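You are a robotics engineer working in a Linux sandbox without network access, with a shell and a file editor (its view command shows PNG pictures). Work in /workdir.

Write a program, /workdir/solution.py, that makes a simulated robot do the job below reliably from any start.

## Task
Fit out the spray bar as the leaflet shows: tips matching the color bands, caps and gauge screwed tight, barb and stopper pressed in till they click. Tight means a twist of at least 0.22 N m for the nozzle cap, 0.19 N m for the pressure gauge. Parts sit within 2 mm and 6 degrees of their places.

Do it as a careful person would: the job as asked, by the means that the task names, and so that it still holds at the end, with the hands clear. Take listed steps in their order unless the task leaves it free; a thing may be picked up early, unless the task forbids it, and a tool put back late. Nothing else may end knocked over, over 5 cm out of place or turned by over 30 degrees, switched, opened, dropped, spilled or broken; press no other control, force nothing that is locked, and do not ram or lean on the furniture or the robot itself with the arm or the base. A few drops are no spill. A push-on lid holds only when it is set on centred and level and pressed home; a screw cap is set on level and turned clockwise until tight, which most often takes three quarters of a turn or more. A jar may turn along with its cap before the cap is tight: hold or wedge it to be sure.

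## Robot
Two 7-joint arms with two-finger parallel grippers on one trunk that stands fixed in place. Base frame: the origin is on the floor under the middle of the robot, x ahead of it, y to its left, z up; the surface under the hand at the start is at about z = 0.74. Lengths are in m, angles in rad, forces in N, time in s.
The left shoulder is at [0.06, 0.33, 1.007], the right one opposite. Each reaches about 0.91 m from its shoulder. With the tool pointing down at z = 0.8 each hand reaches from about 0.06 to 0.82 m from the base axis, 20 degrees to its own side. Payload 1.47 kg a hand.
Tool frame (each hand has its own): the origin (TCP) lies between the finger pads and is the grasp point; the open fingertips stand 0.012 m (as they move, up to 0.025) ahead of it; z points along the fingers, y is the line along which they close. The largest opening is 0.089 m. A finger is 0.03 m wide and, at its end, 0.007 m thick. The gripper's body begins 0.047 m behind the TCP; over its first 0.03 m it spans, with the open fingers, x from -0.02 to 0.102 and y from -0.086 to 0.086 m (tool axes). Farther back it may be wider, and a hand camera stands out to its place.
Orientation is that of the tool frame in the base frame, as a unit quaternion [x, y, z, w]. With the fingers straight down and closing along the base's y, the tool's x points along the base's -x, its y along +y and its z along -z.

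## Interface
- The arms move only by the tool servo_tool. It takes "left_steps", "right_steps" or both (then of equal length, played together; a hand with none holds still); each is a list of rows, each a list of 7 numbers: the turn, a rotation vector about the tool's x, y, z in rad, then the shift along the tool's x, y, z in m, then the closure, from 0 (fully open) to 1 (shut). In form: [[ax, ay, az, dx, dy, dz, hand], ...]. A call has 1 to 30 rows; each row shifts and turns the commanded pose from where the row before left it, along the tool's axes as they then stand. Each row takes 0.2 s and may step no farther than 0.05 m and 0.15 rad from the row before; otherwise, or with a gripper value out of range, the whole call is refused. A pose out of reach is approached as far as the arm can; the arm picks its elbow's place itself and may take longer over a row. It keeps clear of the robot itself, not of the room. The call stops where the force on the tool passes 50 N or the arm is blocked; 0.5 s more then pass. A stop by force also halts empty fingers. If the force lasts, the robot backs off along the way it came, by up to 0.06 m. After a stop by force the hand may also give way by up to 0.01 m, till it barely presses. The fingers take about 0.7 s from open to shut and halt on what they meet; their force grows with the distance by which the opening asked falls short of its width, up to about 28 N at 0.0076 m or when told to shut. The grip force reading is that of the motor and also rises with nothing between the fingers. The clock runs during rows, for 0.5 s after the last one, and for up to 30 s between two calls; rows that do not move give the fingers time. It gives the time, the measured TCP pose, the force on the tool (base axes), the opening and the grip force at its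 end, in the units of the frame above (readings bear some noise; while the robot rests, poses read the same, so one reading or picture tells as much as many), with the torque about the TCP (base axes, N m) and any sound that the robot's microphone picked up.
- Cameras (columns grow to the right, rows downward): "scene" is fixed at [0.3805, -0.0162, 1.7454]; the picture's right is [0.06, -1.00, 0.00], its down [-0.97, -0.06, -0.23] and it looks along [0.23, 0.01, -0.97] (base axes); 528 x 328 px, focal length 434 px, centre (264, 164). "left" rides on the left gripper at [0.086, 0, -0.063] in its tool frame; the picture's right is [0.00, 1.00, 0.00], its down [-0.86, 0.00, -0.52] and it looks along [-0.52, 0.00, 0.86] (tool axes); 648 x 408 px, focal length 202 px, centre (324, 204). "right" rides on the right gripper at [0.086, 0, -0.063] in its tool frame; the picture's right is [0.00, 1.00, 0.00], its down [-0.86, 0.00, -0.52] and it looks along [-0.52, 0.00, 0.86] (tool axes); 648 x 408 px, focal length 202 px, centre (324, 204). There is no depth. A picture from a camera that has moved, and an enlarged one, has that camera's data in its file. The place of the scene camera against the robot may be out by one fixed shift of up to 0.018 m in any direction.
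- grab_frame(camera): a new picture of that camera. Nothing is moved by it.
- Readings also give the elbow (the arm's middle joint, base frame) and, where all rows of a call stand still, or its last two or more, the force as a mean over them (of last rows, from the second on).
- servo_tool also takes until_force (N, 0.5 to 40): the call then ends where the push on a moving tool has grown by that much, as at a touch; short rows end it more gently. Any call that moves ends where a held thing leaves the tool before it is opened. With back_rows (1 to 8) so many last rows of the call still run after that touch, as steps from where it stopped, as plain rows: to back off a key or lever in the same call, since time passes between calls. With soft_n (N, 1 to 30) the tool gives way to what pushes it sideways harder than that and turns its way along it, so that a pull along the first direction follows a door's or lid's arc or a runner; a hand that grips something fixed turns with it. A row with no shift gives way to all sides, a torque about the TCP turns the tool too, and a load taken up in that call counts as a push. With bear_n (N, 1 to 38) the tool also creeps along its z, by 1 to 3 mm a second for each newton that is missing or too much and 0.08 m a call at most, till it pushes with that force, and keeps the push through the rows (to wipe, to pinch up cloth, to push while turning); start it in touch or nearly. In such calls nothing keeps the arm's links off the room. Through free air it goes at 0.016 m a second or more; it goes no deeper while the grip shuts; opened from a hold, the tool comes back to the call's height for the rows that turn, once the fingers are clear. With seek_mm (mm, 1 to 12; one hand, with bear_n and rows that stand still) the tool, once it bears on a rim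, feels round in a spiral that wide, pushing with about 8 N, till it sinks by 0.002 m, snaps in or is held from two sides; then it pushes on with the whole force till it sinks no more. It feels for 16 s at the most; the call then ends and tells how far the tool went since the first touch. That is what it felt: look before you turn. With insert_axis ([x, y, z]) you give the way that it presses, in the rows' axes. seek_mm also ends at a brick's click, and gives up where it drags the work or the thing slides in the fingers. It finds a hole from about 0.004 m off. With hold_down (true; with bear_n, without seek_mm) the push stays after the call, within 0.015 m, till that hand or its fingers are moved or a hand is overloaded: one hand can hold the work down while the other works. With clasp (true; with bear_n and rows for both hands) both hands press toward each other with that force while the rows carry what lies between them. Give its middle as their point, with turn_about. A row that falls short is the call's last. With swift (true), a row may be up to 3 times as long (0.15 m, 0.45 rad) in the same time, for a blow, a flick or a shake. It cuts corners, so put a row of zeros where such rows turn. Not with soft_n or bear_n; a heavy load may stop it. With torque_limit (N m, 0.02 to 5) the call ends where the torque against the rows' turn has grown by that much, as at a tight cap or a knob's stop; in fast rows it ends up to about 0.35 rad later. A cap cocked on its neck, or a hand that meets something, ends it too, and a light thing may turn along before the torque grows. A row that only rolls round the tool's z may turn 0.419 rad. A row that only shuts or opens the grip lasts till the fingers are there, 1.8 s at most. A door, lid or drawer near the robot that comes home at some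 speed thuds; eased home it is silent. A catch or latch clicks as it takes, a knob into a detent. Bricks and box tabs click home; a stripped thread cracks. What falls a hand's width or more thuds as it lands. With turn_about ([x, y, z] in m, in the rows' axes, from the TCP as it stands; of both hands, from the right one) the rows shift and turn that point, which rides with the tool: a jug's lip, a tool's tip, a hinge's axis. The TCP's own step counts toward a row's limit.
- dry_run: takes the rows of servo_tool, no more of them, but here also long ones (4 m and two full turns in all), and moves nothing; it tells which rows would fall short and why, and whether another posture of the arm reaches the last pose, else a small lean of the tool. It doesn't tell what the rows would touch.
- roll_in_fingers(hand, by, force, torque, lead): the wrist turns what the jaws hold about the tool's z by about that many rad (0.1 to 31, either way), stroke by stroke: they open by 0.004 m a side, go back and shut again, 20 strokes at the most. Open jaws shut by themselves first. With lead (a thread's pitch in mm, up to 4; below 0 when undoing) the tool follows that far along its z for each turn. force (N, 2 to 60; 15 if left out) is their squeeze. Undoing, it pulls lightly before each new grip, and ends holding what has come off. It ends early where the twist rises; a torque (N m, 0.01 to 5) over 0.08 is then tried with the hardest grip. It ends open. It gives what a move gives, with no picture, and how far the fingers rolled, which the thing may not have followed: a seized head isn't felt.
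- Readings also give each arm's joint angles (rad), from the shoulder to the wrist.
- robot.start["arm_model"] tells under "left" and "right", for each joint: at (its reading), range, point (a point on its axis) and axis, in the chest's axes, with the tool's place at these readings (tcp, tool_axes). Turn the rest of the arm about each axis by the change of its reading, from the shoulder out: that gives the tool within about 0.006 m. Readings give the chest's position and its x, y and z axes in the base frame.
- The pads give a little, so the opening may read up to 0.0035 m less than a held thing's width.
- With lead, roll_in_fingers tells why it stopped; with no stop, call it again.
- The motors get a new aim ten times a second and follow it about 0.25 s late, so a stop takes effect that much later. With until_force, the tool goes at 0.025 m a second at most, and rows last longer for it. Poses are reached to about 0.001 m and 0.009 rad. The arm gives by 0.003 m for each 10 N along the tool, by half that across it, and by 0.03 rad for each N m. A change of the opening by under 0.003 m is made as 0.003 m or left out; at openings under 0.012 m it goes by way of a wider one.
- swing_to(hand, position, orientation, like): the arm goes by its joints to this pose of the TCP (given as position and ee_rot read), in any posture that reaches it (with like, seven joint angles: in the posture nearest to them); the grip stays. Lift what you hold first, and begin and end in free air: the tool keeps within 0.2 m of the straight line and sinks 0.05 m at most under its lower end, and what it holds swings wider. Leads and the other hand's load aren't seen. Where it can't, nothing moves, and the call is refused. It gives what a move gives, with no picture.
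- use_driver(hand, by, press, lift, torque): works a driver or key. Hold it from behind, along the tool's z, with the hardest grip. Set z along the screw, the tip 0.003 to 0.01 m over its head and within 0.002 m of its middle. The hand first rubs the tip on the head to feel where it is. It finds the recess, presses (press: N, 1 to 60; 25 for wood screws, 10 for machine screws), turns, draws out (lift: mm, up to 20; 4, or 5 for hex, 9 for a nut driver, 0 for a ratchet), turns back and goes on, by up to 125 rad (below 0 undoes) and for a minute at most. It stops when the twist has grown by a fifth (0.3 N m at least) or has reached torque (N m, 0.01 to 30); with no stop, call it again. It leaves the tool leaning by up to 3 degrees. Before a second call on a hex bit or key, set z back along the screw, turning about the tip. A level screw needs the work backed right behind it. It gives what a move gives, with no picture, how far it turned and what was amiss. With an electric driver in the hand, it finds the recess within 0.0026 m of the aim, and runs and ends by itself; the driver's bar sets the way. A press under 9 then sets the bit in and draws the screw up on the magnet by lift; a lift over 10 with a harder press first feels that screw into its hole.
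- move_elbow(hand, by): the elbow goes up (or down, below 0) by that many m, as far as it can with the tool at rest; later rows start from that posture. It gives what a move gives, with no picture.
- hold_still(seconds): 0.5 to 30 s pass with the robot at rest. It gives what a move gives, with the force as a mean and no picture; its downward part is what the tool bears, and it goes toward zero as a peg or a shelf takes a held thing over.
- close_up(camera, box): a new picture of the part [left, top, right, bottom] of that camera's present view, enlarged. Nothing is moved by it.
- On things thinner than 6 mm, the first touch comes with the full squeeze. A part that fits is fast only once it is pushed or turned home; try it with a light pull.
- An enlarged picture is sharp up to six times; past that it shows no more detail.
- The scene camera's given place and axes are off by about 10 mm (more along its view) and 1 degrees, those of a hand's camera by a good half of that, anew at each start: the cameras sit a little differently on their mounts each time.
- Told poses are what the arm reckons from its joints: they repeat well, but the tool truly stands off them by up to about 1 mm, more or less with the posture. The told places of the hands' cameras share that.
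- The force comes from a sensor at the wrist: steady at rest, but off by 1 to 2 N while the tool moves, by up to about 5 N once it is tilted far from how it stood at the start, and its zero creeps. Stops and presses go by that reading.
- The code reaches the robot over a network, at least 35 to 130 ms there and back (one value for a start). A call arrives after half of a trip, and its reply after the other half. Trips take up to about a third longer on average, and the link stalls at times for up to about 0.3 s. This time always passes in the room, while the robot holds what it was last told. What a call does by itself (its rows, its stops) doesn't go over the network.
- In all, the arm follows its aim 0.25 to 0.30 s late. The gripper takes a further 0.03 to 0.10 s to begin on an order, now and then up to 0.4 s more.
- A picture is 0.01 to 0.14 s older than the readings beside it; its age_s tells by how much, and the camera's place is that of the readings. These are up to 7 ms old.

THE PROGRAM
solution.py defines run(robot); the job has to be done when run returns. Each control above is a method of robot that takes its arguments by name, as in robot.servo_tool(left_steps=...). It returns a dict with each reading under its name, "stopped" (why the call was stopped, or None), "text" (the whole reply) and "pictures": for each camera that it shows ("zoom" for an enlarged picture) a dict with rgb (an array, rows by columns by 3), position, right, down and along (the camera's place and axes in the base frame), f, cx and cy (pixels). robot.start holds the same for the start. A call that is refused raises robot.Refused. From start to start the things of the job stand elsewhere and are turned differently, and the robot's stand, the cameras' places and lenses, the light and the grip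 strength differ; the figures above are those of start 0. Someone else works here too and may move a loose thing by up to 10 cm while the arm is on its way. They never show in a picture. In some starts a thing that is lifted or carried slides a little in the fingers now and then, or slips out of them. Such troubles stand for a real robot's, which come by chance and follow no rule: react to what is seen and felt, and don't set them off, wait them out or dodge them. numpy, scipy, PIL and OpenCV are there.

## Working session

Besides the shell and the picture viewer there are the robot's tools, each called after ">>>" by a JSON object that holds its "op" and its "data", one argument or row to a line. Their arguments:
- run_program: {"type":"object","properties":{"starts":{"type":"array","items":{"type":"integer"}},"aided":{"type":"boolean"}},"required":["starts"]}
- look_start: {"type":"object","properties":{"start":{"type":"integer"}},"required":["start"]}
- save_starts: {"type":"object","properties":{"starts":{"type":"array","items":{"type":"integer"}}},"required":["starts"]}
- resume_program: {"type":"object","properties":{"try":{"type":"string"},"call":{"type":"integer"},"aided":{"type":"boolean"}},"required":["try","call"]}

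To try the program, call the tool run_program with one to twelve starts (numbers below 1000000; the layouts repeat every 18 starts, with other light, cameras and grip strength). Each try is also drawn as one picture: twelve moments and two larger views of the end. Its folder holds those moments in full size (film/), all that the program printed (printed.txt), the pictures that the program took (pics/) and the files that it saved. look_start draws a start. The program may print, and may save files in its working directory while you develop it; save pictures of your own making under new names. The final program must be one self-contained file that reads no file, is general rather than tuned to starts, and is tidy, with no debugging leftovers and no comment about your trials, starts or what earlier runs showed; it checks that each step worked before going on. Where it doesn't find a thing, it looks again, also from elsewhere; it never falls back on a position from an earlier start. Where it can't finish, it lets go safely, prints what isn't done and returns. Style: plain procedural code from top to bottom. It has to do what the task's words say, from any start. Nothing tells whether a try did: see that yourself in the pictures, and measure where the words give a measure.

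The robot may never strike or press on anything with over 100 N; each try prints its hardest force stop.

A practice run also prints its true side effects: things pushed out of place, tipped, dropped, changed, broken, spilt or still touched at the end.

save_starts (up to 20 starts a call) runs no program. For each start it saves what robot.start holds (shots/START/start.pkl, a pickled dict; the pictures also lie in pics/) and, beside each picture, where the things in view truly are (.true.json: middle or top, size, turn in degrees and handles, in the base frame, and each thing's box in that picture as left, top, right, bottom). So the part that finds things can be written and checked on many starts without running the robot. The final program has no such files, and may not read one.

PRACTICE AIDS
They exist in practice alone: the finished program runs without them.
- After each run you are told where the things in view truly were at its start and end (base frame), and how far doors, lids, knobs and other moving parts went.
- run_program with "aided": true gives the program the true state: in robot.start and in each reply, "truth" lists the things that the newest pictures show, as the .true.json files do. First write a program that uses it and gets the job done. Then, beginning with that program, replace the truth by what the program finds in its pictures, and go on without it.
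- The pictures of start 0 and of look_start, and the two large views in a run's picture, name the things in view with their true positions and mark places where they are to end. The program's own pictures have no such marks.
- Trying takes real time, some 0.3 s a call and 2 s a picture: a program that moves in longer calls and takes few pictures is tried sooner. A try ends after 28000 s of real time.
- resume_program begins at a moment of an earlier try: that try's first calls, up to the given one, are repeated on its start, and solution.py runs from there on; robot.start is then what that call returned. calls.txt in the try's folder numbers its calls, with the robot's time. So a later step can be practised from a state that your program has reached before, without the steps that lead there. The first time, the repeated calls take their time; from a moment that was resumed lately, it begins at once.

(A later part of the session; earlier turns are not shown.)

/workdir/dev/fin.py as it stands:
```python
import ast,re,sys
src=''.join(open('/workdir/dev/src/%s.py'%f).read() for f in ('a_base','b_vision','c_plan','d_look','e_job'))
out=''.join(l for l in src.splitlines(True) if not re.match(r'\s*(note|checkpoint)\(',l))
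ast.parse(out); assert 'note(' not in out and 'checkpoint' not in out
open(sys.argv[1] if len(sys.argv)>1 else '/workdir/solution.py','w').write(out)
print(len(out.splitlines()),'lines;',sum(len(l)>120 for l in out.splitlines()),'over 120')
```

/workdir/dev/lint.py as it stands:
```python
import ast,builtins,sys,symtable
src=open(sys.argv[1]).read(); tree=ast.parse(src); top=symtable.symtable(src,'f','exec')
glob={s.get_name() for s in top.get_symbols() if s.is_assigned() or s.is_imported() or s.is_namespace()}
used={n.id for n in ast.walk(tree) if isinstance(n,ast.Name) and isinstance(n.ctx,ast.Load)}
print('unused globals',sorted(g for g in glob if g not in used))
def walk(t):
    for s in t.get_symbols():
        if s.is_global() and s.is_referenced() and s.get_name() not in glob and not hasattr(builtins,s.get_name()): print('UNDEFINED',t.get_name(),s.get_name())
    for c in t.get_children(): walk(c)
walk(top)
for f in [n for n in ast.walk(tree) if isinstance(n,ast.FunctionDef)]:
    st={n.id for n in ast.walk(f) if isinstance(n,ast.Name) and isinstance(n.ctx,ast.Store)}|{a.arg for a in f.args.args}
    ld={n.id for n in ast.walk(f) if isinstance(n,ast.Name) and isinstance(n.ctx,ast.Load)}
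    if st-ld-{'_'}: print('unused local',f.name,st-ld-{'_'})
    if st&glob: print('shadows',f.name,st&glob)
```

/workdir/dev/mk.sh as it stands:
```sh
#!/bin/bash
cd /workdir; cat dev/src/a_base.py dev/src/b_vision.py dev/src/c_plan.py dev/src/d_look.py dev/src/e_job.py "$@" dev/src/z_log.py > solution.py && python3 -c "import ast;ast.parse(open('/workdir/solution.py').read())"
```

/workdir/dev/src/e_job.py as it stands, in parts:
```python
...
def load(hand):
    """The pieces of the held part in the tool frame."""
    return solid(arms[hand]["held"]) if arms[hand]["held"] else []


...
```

View /workdir/v/a.png

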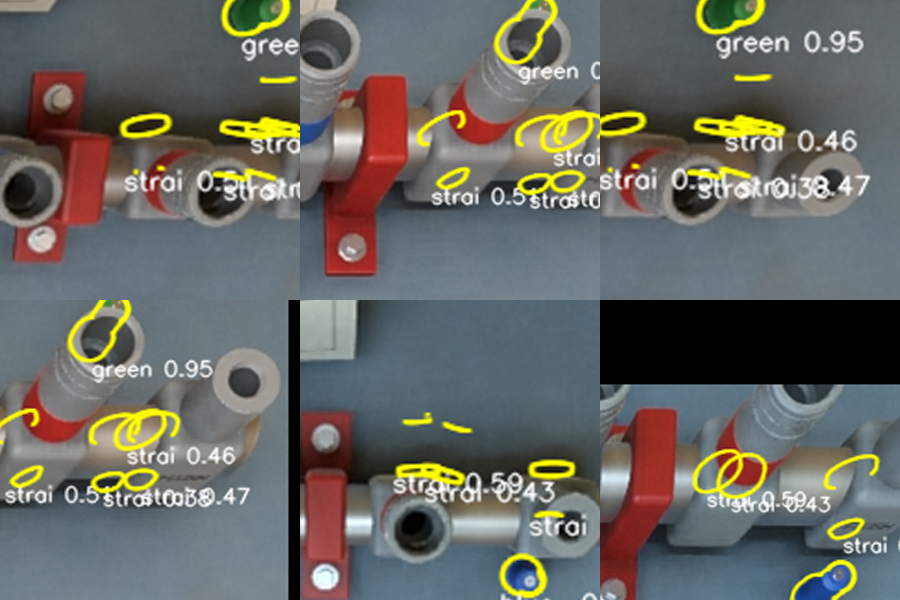

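```bash
cd /workdir && sed -n 520,760p dev/src/e_job.py; grep -n "def out_of_sight" -A16 dev/src/b_vision.py
```

```text
# ---------------------------------------------------------------- the job

def best_plan(kind, port):
    """The known part of that kind that is best taken next, and the plan to fit it or to move it to a better place."""
    parts = [part for part in world["parts"] if part["kind"] == kind]
    parts = sorted(parts, key=lambda part: -part["agreed"])[:missing(kind)]
    toward_inlet = port["foot"] - world["ports"][-1]["foot"]
    parts.sort(key=lambda part: (middle(part) - port["foot"]) @ toward_inlet, reverse=True)
    choices = []
    for part in parts:
        choices.append((part, plan_fitting(part, port) or {"cost": np.inf}))
        if choices[-1][1]["cost"] < 4:
            break
    part, plan = min(choices, key=lambda choice: choice[1]["cost"], default=(None, {}))
    if part is None or not part.get("close") or plan["cost"] < 4:
        return part, plan
    for part, _ in sorted(choices, key=lambda choice: choice[0] is not part):
        relay = plan_relay(part, port) or plan_pinch(part)
        if relay and relay["cost"] + 0.5 < plan["cost"]:
            return part, relay
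        if "hand" in plan:
            break
    return part, plan


def rethink(kind):
    """Where too many of another kind are seen, take the likeliest for one of this kind; returns whether one was."""
    kinds = [part["kind"] for part in world["parts"]]
    doubts = [(part["worth"] - rival["worth"], number, rival) for number, part in enumerate(world["parts"])
              if part.get("close") and kinds.count(part["kind"]) > missing(part["kind"])
              for rival in part["rivals"] if rival["kind"] == kind != part["kind"]]
    lead, number, rival = min(doubts, key=lambda doubt: doubt[0], default=(np.inf, None, None))
    if lead < 0.2:
        world["parts"][number] = dict(rival, close=True, rivals=[])
    return lead < 0.2


def choose(kind, port):
    """A closely seen part of that kind with its plan, or None after the table has been searched from all sides.

    From afar, parts of one colour may be taken for each other, so these get a close look as well.
    """
    for looks_left in range(len(SURVEYS), -1, -1):
        for _ in range(8):
            part, plan = best_plan(kind, port)
            if part and part.get("close") and "hand" in plan:
                return part, plan
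            doubtful = [other for other in [part] * bool(part) + world["parts"]
                        if not other.get("close") and KINDS[other["kind"]][0] == KINDS[kind][0]]
            if doubtful:
                look_closely(hand_for(middle(doubtful[0]), plan.get("hand", world["at work"])), doubtful[0])
            elif part or not rethink(kind):
                break
        note("TROUBLE none", kind, part and middle(part))
        if looks_left:
            look_again(port["foot"])
    return None


def make_safe():
    """Put down what the hand still holds, unless that is fast in a port, and raise the open hand.

    Returns whether it has put a part down.
    """
    hand = world["at work"]
    ask("hold_still", seconds=1.0)
    take_stock(hand)
    for spot in free_spots() if gripping(hand) else ():
        try:
            if move_upright(hand, aim(hand)[0][2] + 0.02, 9.0, 0.02):
                break
            part = in_the_hand(hand)
            move = np.r_[spot - middle(part)[:2], TABLE - np.concatenate(solid(part))[:, 2].min()]
            turn = outward(hand, np.r_[spot, 0]) - aim(hand)[1]
            put = orbit((aim(hand)[0] + move, *aim(hand)[1:]), np.r_[spot, 0], turn)
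            set_down(hand, dict(part, foot=part["foot"] + move), put)
            return True
        except Trouble:
            note("TROUBLE safe")
            take_stock(hand)
            if not gripping(hand):
                break
    if gripping(hand):
        move_upright(hand, TABLE, 3.0)
    let_go(hand)
    return False


def bring(kind, port):
    """Take a part of that kind to its port, by way of the table where one grip will not do, and put it in.

    Returns whether there was such a part to be had.
    """
    for _ in range(5):
        choice = choose(kind, port)
        if not choice:
            return False
        part, plan = choice
        hand = plan["hand"]
        note("PLAN", kind, middle(part)[:2] / MM, round(np.degrees(np.arccos(part["axes"][2, 2].clip(-1, 1)))), "relay" * ("rest" in plan), hand, plan["cost"], np.degrees([plan["pick"][1], plan["pick"][2], plan["put"][1], plan["put"][2]]), plan["grip"].get("lowest", 0) / MM, plan["grip"].get("ahead", 0) / MM, plan["grip"].get("cover", 0.0))
        pick_up(part, plan)
        if "rest" in plan:
            set_down(hand, plan["rest"], unwound(hand, plan["put"]))
            continue
        present(hand, port, plan)
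        if kind in SCREWED:
            port["turned"] = 0.0
            screw_in(hand, port, plan)
        else:
            put_in(hand, port)
        return True
    raise Trouble("the %s cannot be brought into a good pose" % kind)


def recover(kind, port):
    """After a mishap, free the hand and find the part; if it is in its port, finish it there and return True."""
    spot = tool_pose(world["at work"])[0]
    if make_safe():
        return False
    if kind in SCREWED and look_into(port, kind):
        screw_on(port, kind)
        return True
    if kind not in SCREWED and confirm(port, kind):
        return True
    look_again(spot)
    return False


def fit_part(kind, port):
    """Fit one part and check it, trying again after a mishap; returns whether it is fitted."""
    world.update(heard="", askew=0, looks=0)
    for attempt in range(10):
        try:
            if attempt and recover(kind, port):
                return True
            if not bring(kind, port):
                print("No %s was found within reach." % kind)
                return False
            if kind in SCREWED or confirm(port, kind):
                return True
            raise Trouble("it is not seen in its port")
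        except MISHAPS as trouble:
            print("The %s is not fitted yet: %s." % (kind, trouble))
            note("TROUBLE ", trouble, tool_pose(world["at work"])[0])
            port["holds"] = [part for part in port["holds"] if part["kind"] != kind]
    return False


def begin(robot):
    """Calibrate the cameras, take in the table and feel its height."""
    world.update({"robot": robot, "readings": robot.start, "at work": None, "heard": ""})
    for hand in SIDE:
        picture = robot.start["pictures"][hand]
        lens = {"f": picture["f"], "centre": np.array([picture["cx"], picture["cy"]]),
                "size": np.array(picture["rgb"].shape[1::-1])}
        arms[hand] = {"aim": (None, -np.pi * SIDE[hand], 0.0), "closure": 0.0, "held": None, "failed": [],
                      "lens": lens, "eye": CAMERA_PLACE, "eye_axes": CAMERA_AXES, "calibrated": False,
                      "height error": 0.0}
        take_stock(hand)
    for offset in SURVEYS:
        try:
            take_in_the_table(offset)
            break
        except MISHAPS as trouble:
            print("Looking again from elsewhere: %s." % trouble)
    if "parts" not in world:
        raise Trouble("the bar and its parts were not found")
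    for hand in both_hands():
        feel_the_table(hand)


def do_the_job():
    """Fit the parts in the leaflet's order, up to the first that cannot be fitted."""
    for kind, port in steps():
        if is_fitted(kind, port):
            continue
        checkpoint(tag=kind)
        if not fit_part(kind, port):
            return


def withdraw():
    """Leave both hands empty and clear of the work."""
    for hand in both_hands():
        for _ in range(2):
            try:
                if arms[hand]["held"]:
                    make_safe()
                park(hand)
                break
            except MISHAPS:
                take_stock(hand)


def run(robot):
    try:
        begin(robot)
        do_the_job()
    except MISHAPS as trouble:
        print("Stopped:", trouble)
    withdraw()
    undone = [kind for kind, port in steps() if not is_fitted(kind, port)] if "ports" in world else ["all parts"]
    print("Not fitted: " + ", ".join(undone) if undone else "All parts are fitted.")
554:def out_of_sight(view):
555-    """The pixels in which no loose part can show."""
556-    if "hidden" not in view:
557-        paper = leaflet_pixels(view) & (covered(view, world["leaflet"]) if world["leaflet"] else True)
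558-        hidden = own_fingers(view) | paper | covered(view, world["leaflet"][:1] + fitted_pieces())
559-        view["hidden"] = grown(hidden, 3)
560-    return view["hidden"]
561-
562-
563-def in_plain_sight(view, part):
564-    pixels = project(view, np.concatenate(solid(part)))
565-    return in_picture(view, pixels, 8).all() and sample(out_of_sight(view), pixels).mean() < 0.25
566-
567-
568-def mend_glare(view):
569-    """Take a small bright patch with some yellow in it for yellow all over: it is brass that mirrors the light."""
570-    yellow = likeness(view, "yellow") > 0
```

```bash
cd /workdir && cat dev/xr2.py; sed -n 680,692p runs/049_start141/calls.txt | cut -c1-160; dev/mk.sh dev/xr2.py; python3 -c "import ast;ast.parse(open('solution.py').read())"; cat runs/049_start141/printed.txt
```

```text
_find_ports=find_ports
def find_ports(views,foot,turn):
    bar={"foot":np.array([0.7,-0.185,TABLE]),"axes":np.eye(3)}
    bands=[None,None,'green','yellow','blue','red',None]
    ports=[{"kind":kind,"band":band,"axes":bar["axes"],"holds":[],"turned":0.0,"foot":bar["foot"]+(bar["axes"][:,1]*along+UP*rim)*MM} for band,(kind,along,rim) in zip(bands,PORTS)]
    world['ports']=ports
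    for kind,port in steps()[:14]: port['holds'].append(seated(port,kind))
    return bar,ports
680 965.6 s servo_tool
681 967.5 s servo_tool
682 968.5 s servo_tool
683 969.5 s servo_tool
684 970.6 s servo_tool
685 972.2 s servo_tool
686 974.4 s servo_tool
687 977.1 s swing_to
688 978.8 s servo_tool
689 978.9 s close_up
690 980.7 s servo_tool
691 982.0 s swing_to
692 983.8 s servo_tool
The cap is tight: 0.42 N m after 377 degrees.
The cap is not fitted yet: the right arm stopped on its way: stopped in row 12 (right hand): the held thing left the tool; the commanded pose is now the measured one.
The cap is tight: 0.32 N m after 367 degrees.
No cap was found within reach.
Not fitted: cap, cap, gauge, barb, stopper
```

>>> {"op": "resume_program", "data": {
  "try": "049_start141",
  "call": 686
}}

```text
start 141: the program ran to its end; ended at 974 s after 0 calls; force stops 0; side effects: none; picture: runs/053_start141/film.png
truly, at the start (base frame, m): tip strainer middle [0.715, 0.205, 0.753], turned -153.0 degrees; tip gasket middle [0.59, 0.12, 0.757], turned -90.0 degrees; green spray tip middle [0.35, -0.053, 0.75], turned 31.0 degrees; tip strainer middle [0.607, -0.201, 0.753], turned 31.0 degrees; tip gasket middle [0.588, 0.053, 0.748], turned -91.0 degrees; yellow spray tip middle [0.513, -0.301, 0.75], turned -15.0 degrees; tip strainer middle [0.463, -0.17, 0.753], turned -76.0 degrees; tip gasket middle [0.59, 0.02, 0.757], turned -90.0 degrees; blue spray tip middle [0.668, -0.396, 0.75], turned 165.0 degrees; tip strainer middle [0.549, -0.074, 0.753], turned -33.0 degrees; tip gasket middle [0.59, -0.03, 0.757], turned -90.0 degrees; red spray tip middle [0.452, -0.025, 0.75], turned 79.0 degrees; nozzle cap middle [0.408, 0.188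, 0.749], turned 31.0 degrees; nozzle cap middle [0.618, -0.26, 0.749], turned 56.0 degrees; nozzle cap middle [0.407, -0.347, 0.749], turned 48.0 degrees; nozzle cap middle [0.604, -0.091, 0.749], turned -167.0 degrees
truly, at the end (base frame, m): tip strainer middle [0.7, -0.11, 0.799], turned -177.0 degrees; tip gasket middle [0.699, -0.11, 0.815], turned -110.0 degrees; green spray tip middle [0.7, -0.11, 0.827], turned 126.0 degrees; tip strainer middle [0.7, -0.335, 0.8], turned -16.0 degrees; tip gasket middle [0.7, -0.335, 0.815], turned 179.0 degrees; yellow spray tip middle [0.7, -0.185, 0.827], turned 84.0 degrees; tip strainer middle [0.7, -0.26, 0.8], turned 23.0 degrees; tip gasket middle [0.7, -0.185, 0.815], turned -108.0 degrees; blue spray tip middle [0.7, -0.26, 0.827], turned -175.0 degrees; tip strainer middle [0.7, -0.185, 0.8], turned -31.0 degrees; tip gasket middle [0.7, -0.26, 0.815], turned -109.0 degrees; red spray tip middle [0.7, -0.335, 0.827], turned 121.0 degrees; nozzle cap middle [0.7, -0.11, 0.816], turned -12.0 degrees; nozzle cap middle [0.618, -0.26, 0.749], turned 56.0 degrees; nozzle cap middle [0.7, -0.185, 0.816], turned -102.0 degrees; nozzle cap middle [0.632, -0.228, 0.749], turned -9.0 degrees
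CRASH icture = robot.start["pictures"][hand]
              ~~~~~~~~~~~~~~~~~~~~~~~^^^^^^
KeyError: 'left'
```

```bash
cd /workdir && cat dev/xr.py | head -40; cat dev/mk.sh; cat dev/src/z_log.py; ls runs/049_start141/pics | head -5
```

```text
def begin(robot):
    restore(robot)
#!/bin/bash
cd /workdir; cat dev/src/a_base.py dev/src/b_vision.py dev/src/c_plan.py dev/src/d_look.py dev/src/e_job.py "$@" dev/src/z_log.py > solution.py && python3 -c "import ast;ast.parse(open('/workdir/solution.py').read())"


# ================= DEV ONLY =================
import pickle as _pk, time as _time, traceback as _tb, base64 as _b64, zlib as _zl, copy as _cp
_LOG=[]; _VIEWS=[]; _NP=[0]; _NOTES=[]; _CHK={}
def note(*a):
    _NOTES.append(' '.join(str(x) for x in ['%4.0f'%world['readings']['clock'],len(_LOG)]+[(np.round(x,2 if np.ndim(x)==0 else 1)+0.0).tolist() if isinstance(x,(float,np.ndarray,np.floating)) else x for x in a]))
    if a[0]=='TROUBLE': print(_NOTES[-1][:90].replace('TROUBLE ',''))
def checkpoint(**extra):
    _CHK[len(_LOG)]=_pk.dumps(({k:v for k,v in world.items() if k not in('robot','readings','grips','skins')},arms,extra))
def restore(robot):
    w,a,extra=_pk.loads(_zl.decompress(_b64.b64decode(_STATE)))
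    [x.setdefault("height error",0.0) for x in a.values()]
    world.update(w); arms.update(a); world.update(robot=robot,readings=robot.start)
    return extra
_ask=ask
def ask(control, **a):
    try: r=_ask(control, **a)
    except Exception as e:
        _LOG.append((control,a,{'text':'REFUSED '+str(e),'_pics':{}})); raise
    rec={k:v for k,v in r.items() if k not in('pictures',)}
    rec['_pics']={c:{k:v for k,v in p.items() if k!='rgb'} for c,p in (r.get('pictures') or {}).items()}
    if rec['_pics']: rec['_n']=_NP[0]; _NP[0]+=1
    _LOG.append((control,a,rec)); return r
_take_view=take_view
def take_view(hand, box):
    v=_take_view(hand, box)
    import sys
    f=sys._getframe(1); names=[]
    while f and len(names)<4: names.append(f.f_code.co_name); f=f.f_back
    v['n']=_NP[0]-1
    _VIEWS.append(dict({k:x for k,x in v.items() if k!='rgb'},call=len(_LOG),stack=names))
    return v
def _dump(robot):
    st={k:v for k,v in robot.start.items() if k!='pictures'}
    st['pictures']={c:{k:v for k,v in p.items() if k!='rgb'} for c,p in (robot.start.get('pictures') or {}).items()}
    _pk.dump(dict(log=_LOG,views=_VIEWS,start=st,notes=_NOTES,arms=arms,chk=_CHK),open('log.pkl','wb')); open('notes.txt','w').write('\n'.join(_NOTES)+'\n')
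_run=run
def run(robot):
    try: _run(robot)
    except Exception: _NOTES.append(_tb.format_exc()); print('CRASH',_tb.format_exc()[-100:])
    finally: _dump(robot)
000_left.json
000_left.png
000_right.json
000_right.png
000_scene.json
```

```bash
cd /workdir && python3 - <<'E'
import json
L={h:json.load(open('runs/049_start141/pics/000_%s.json'%h)) for h in ('left','right')}
s=open('dev/xr2.py').read()
s+='''
_begin=begin
def begin(robot):
    pics=robot.start.setdefault('pictures',{})
    for h,(f,cx,cy) in %r.items(): pics[h]=dict(f=f,cx=cx,cy=cy,rgb=np.zeros((408,648,3),np.uint8))
    _begin(robot)
'''%{h:(j['f'],j['cx'],j['cy']) for h,j in L.items()}
open('dev/xr3.py','w').write(s); print(s)
E
grep -n "def take_in_the_table" -A32 dev/src/d_look.py; grep -n "def both_hands" -A5 dev/src/*.py; dev/mk.sh dev/xr3.py
```

```text
_find_ports=find_ports
def find_ports(views,foot,turn):
    bar={"foot":np.array([0.7,-0.185,TABLE]),"axes":np.eye(3)}
    bands=[None,None,'green','yellow','blue','red',None]
    ports=[{"kind":kind,"band":band,"axes":bar["axes"],"holds":[],"turned":0.0,"foot":bar["foot"]+(bar["axes"][:,1]*along+UP*rim)*MM} for band,(kind,along,rim) in zip(bands,PORTS)]
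    world['ports']=ports
    for kind,port in steps()[:14]: port['holds'].append(seated(port,kind))
    return bar,ports

_begin=begin
def begin(robot):
    pics=robot.start.setdefault('pictures',{})
    for h,(f,cx,cy) in {'left': (202.0, 324.0, 204.0), 'right': (202.0, 324.0, 204.0)}.items(): pics[h]=dict(f=f,cx=cx,cy=cy,rgb=np.zeros((408,648,3),np.uint8))
    _begin(robot)

53:def take_in_the_table(offset):
54-    """Find the bar, the leaflet, the racks and the loose parts."""
55-    put_to_work("left")
56-    views = survey(offset)
57-    stands = find_stands(views)
58-    if not stands:
59-        raise Trouble("the bar is not seen")
60-    front = look_down(world["at work"], stands[0], 0.3, 0.0, 1.7, (-0.2, offset[1]))
61-    found = find_ports(views + [front], *stands)
62-    if not found:
63-        raise Trouble("the colour bands are not seen")
64-    world["bar"], world["ports"] = found
65-    world.update(leaflet=find_leaflet(views), racks=[])
66-    world["racks"] = find_racks(views)
67-    world["parts"] = find_parts(views + [front])
68-    if not pegs():
69-        raise Trouble("the gaskets' rack is not seen")
70-
71-
72-def look_again(spot):
73-    """Find the racks and the loose parts anew, each time from other places, with one more view of a spot."""
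74-    hand, offset = hand_for(spot, world["at work"]), SURVEYS[world["looks"] % len(SURVEYS)]
75-    world["looks"] += 1
76-    views = [look_down(hand, spot, 0.27, outward(hand, spot), 1.7, offset)] + survey(offset)
77-    racks = find_racks(views)
78-    world["racks"] = racks + [rack for rack in world["racks"] if rack["kind"] not in [new["kind"] for new in racks]]
79-    world["parts"] = find_parts(views)
80-
81-
82-def look_closely(hand, part):
83-    """Bring what is known of a part and its neighbours up to date, by two views from close by.
84-
85-    A cap on its side looks the same either way round, so it keeps the way that it was thought to face.
dev/src/d_look.py:20:def both_hands():
dev/src/d_look.py-21-    """The two hands, the one at work first."""
dev/src/d_look.py-22-    return sorted(SIDE, key=lambda hand: hand != world["at work"])
dev/src/d_look.py-23-
dev/src/d_look.py-24-
dev/src/d_look.py-25-def hand_for(spot, wish):
```

>>> {"op": "resume_program", "data": {
  "try": "049_start141",
  "call": 686
}}

```text
start 141: the program ran to its end; ended at 2077 s after 645 calls; force stops 0; side effects: none; picture: runs/054_start141/film.png
truly, at the start (base frame, m): tip strainer middle [0.715, 0.205, 0.753], turned -153.0 degrees; tip gasket middle [0.59, 0.12, 0.757], turned -90.0 degrees; green spray tip middle [0.35, -0.053, 0.75], turned 31.0 degrees; tip strainer middle [0.607, -0.201, 0.753], turned 31.0 degrees; tip gasket middle [0.588, 0.053, 0.748], turned -91.0 degrees; yellow spray tip middle [0.513, -0.301, 0.75], turned -15.0 degrees; tip strainer middle [0.463, -0.17, 0.753], turned -76.0 degrees; tip gasket middle [0.59, 0.02, 0.757], turned -90.0 degrees; blue spray tip middle [0.668, -0.396, 0.75], turned 165.0 degrees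; tip strainer middle [0.549, -0.074, 0.753], turned -33.0 degrees; tip gasket middle [0.59, -0.03, 0.757], turned -90.0 degrees; red spray tip middle [0.452, -0.025, 0.75], turned 79.0 degrees; nozzle cap middle [0.408, 0.188, 0.749], turned 31.0 degrees; nozzle cap middle [0.618, -0.26, 0.749], turned 56.0 degrees; nozzle cap middle [0.407, -0.347, 0.749], turned 48.0 degrees; nozzle cap middle [0.604, -0.091, 0.749], turned -167.0 degrees
truly, at the end (base frame, m): blue spray tip middle [0.7, -0.26, 0.827], turned -178.0 degrees; nozzle cap middle [0.7, -0.11, 0.816], turned -12.0 degrees; nozzle cap middle [0.7, -0.26, 0.816], turned 175.0 degrees; nozzle cap middle [0.7, -0.185, 0.816], turned -102.0 degrees; nozzle cap middle [0.7, -0.335, 0.816], turned -154.0 degrees; flush stopper middle [0.7, -0.4, 0.804], turned 158.0 degrees; pressure gauge middle [0.7, -0.035, 0.812], turned 114.0 degrees
The cap is tight: 0.33 N m after 365 degrees.
The cap is not fitted yet: the right arm stopped on its way: stopped in row 10 (right hand): the held thing left the tool; the commanded pose is now the measured one.
The cap is tight: 0.36 N m after 394 degrees.
The gauge is tight: 0.31 N m after 1070 degrees.
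The barb has clicked home.
The stopper has clicked home.
All parts are fitted.
```

```bash
cd /workdir && python3 dev/fin.py && python3 dev/lint.py solution.py | grep -v shadows; wc -l solution.py; diff dev/final_048.py solution.py; awk 'length>120' solution.py | wc -l; cp solution.py dev/final_055.py; cp -r dev/src dev/src_055
```

```text
2190 lines; 0 over 120
unused globals ['_', 'run']
2190 solution.py
814,815c814,818
< def blobs(view, mask, least, most):
<     """Middle pixel and heading of the long side for each patch whose area, in square mm, is in range."""
---
> def blobs(view, mask, least, most, longest=np.inf):
>     """Middle pixel and heading of the long side for each patch whose area, in square mm, is in range.
> 
>     A patch of more than the longest length, in mm, may be two things that touch, so its halves count as well.
>     """
821c824,825
<             ground = on_plane(view, np.argwhere(labels == label)[::3, ::-1], TABLE)[:, :2]
---
>             pixels = np.argwhere(labels == label)[::3, ::-1]
>             ground = on_plane(view, pixels, TABLE)[:, :2]
823c827,830
<             yield centres[label] + 0.5, np.arctan2(long_side[1], long_side[0])
---
>             along = (ground - ground.mean(0)) @ long_side / MM
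>             halves = [pixels[side * along > 0].mean(0) for side in (-1, 1) if np.ptp(along) > longest]
>             for centre in [centres[label]] + halves:
>                 yield centre + 0.5, np.arctan2(long_side[1], long_side[0])
843c850,852
<         spots = list(blobs(view, cores(view, mask, pare), 15, 2500 if colour in ("white", "black") else 900))
---
>         most = 2500 if colour in ("white", "black") else 900
>         longest = {"black": 36, "yellow": 31, "orange": 31}.get(colour, np.inf)
>         spots = list(blobs(view, cores(view, mask, pare), 15, most, longest))
1869a1879
> MOST_STROKES = 50
1885c1895
<     """Swing the tool about a port's axis, following the thread; returns whether the twist rose on the way."""
---
>     """Swing the tool about a port's axis along the thread, as far as the arm gets; returns whether the twist rose."""
1889c1899,1905
<     return any(follow(hand, poses[first:first + 7], free=False, torque_limit=0.2) for first in range(0, len(poses), 7))
---
>     for first in range(0, len(poses), 7):
>         if follow(hand, poses[first:first + 7], free=False, torque_limit=0.2):
>             return True
>         if abs(as_measured(hand)[1] - aim(hand)[1]) > 3 * DEG:
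>             take_stock(hand)
>             break
>     return False
1902a1919,1930
> def make_stroke(hand, port, heading, wanted):
>     """Turn the held part clockwise, up to that heading or as far as the arm gets; returns whether it felt tight."""
>     start, tight = as_measured(hand)[1], False
>     for _ in range(4):
>         rest = as_measured(hand)[1] - heading
>         if tight or rest < 5 * DEG or not turn_clockwise(hand, port, rest, 2.5 * MM * (port["turned"] < np.pi)):
>             break
>         tight = pull_tight(hand, port, wanted)
>     port["turned"] += start - as_measured(hand)[1]
>     return tight
> 
> 
1931,1936c1959,1962
<     while port["turned"] < most_turn:
<         start, tight = aim(hand)[1], False
<         while not tight and aim(hand)[1] > stroke[1] + 5 * DEG:
<             if turn_clockwise(hand, port, aim(hand)[1] - stroke[1], 2.5 * MM * (port["turned"] < np.pi)):
<                 tight = pull_tight(hand, port, wanted)
<         port["turned"] += start - aim(hand)[1]
---
>     for _ in range(MOST_STROKES):
>         if port["turned"] > most_turn:
>             break
>         tight = make_stroke(hand, port, stroke[1], wanted)
0
```

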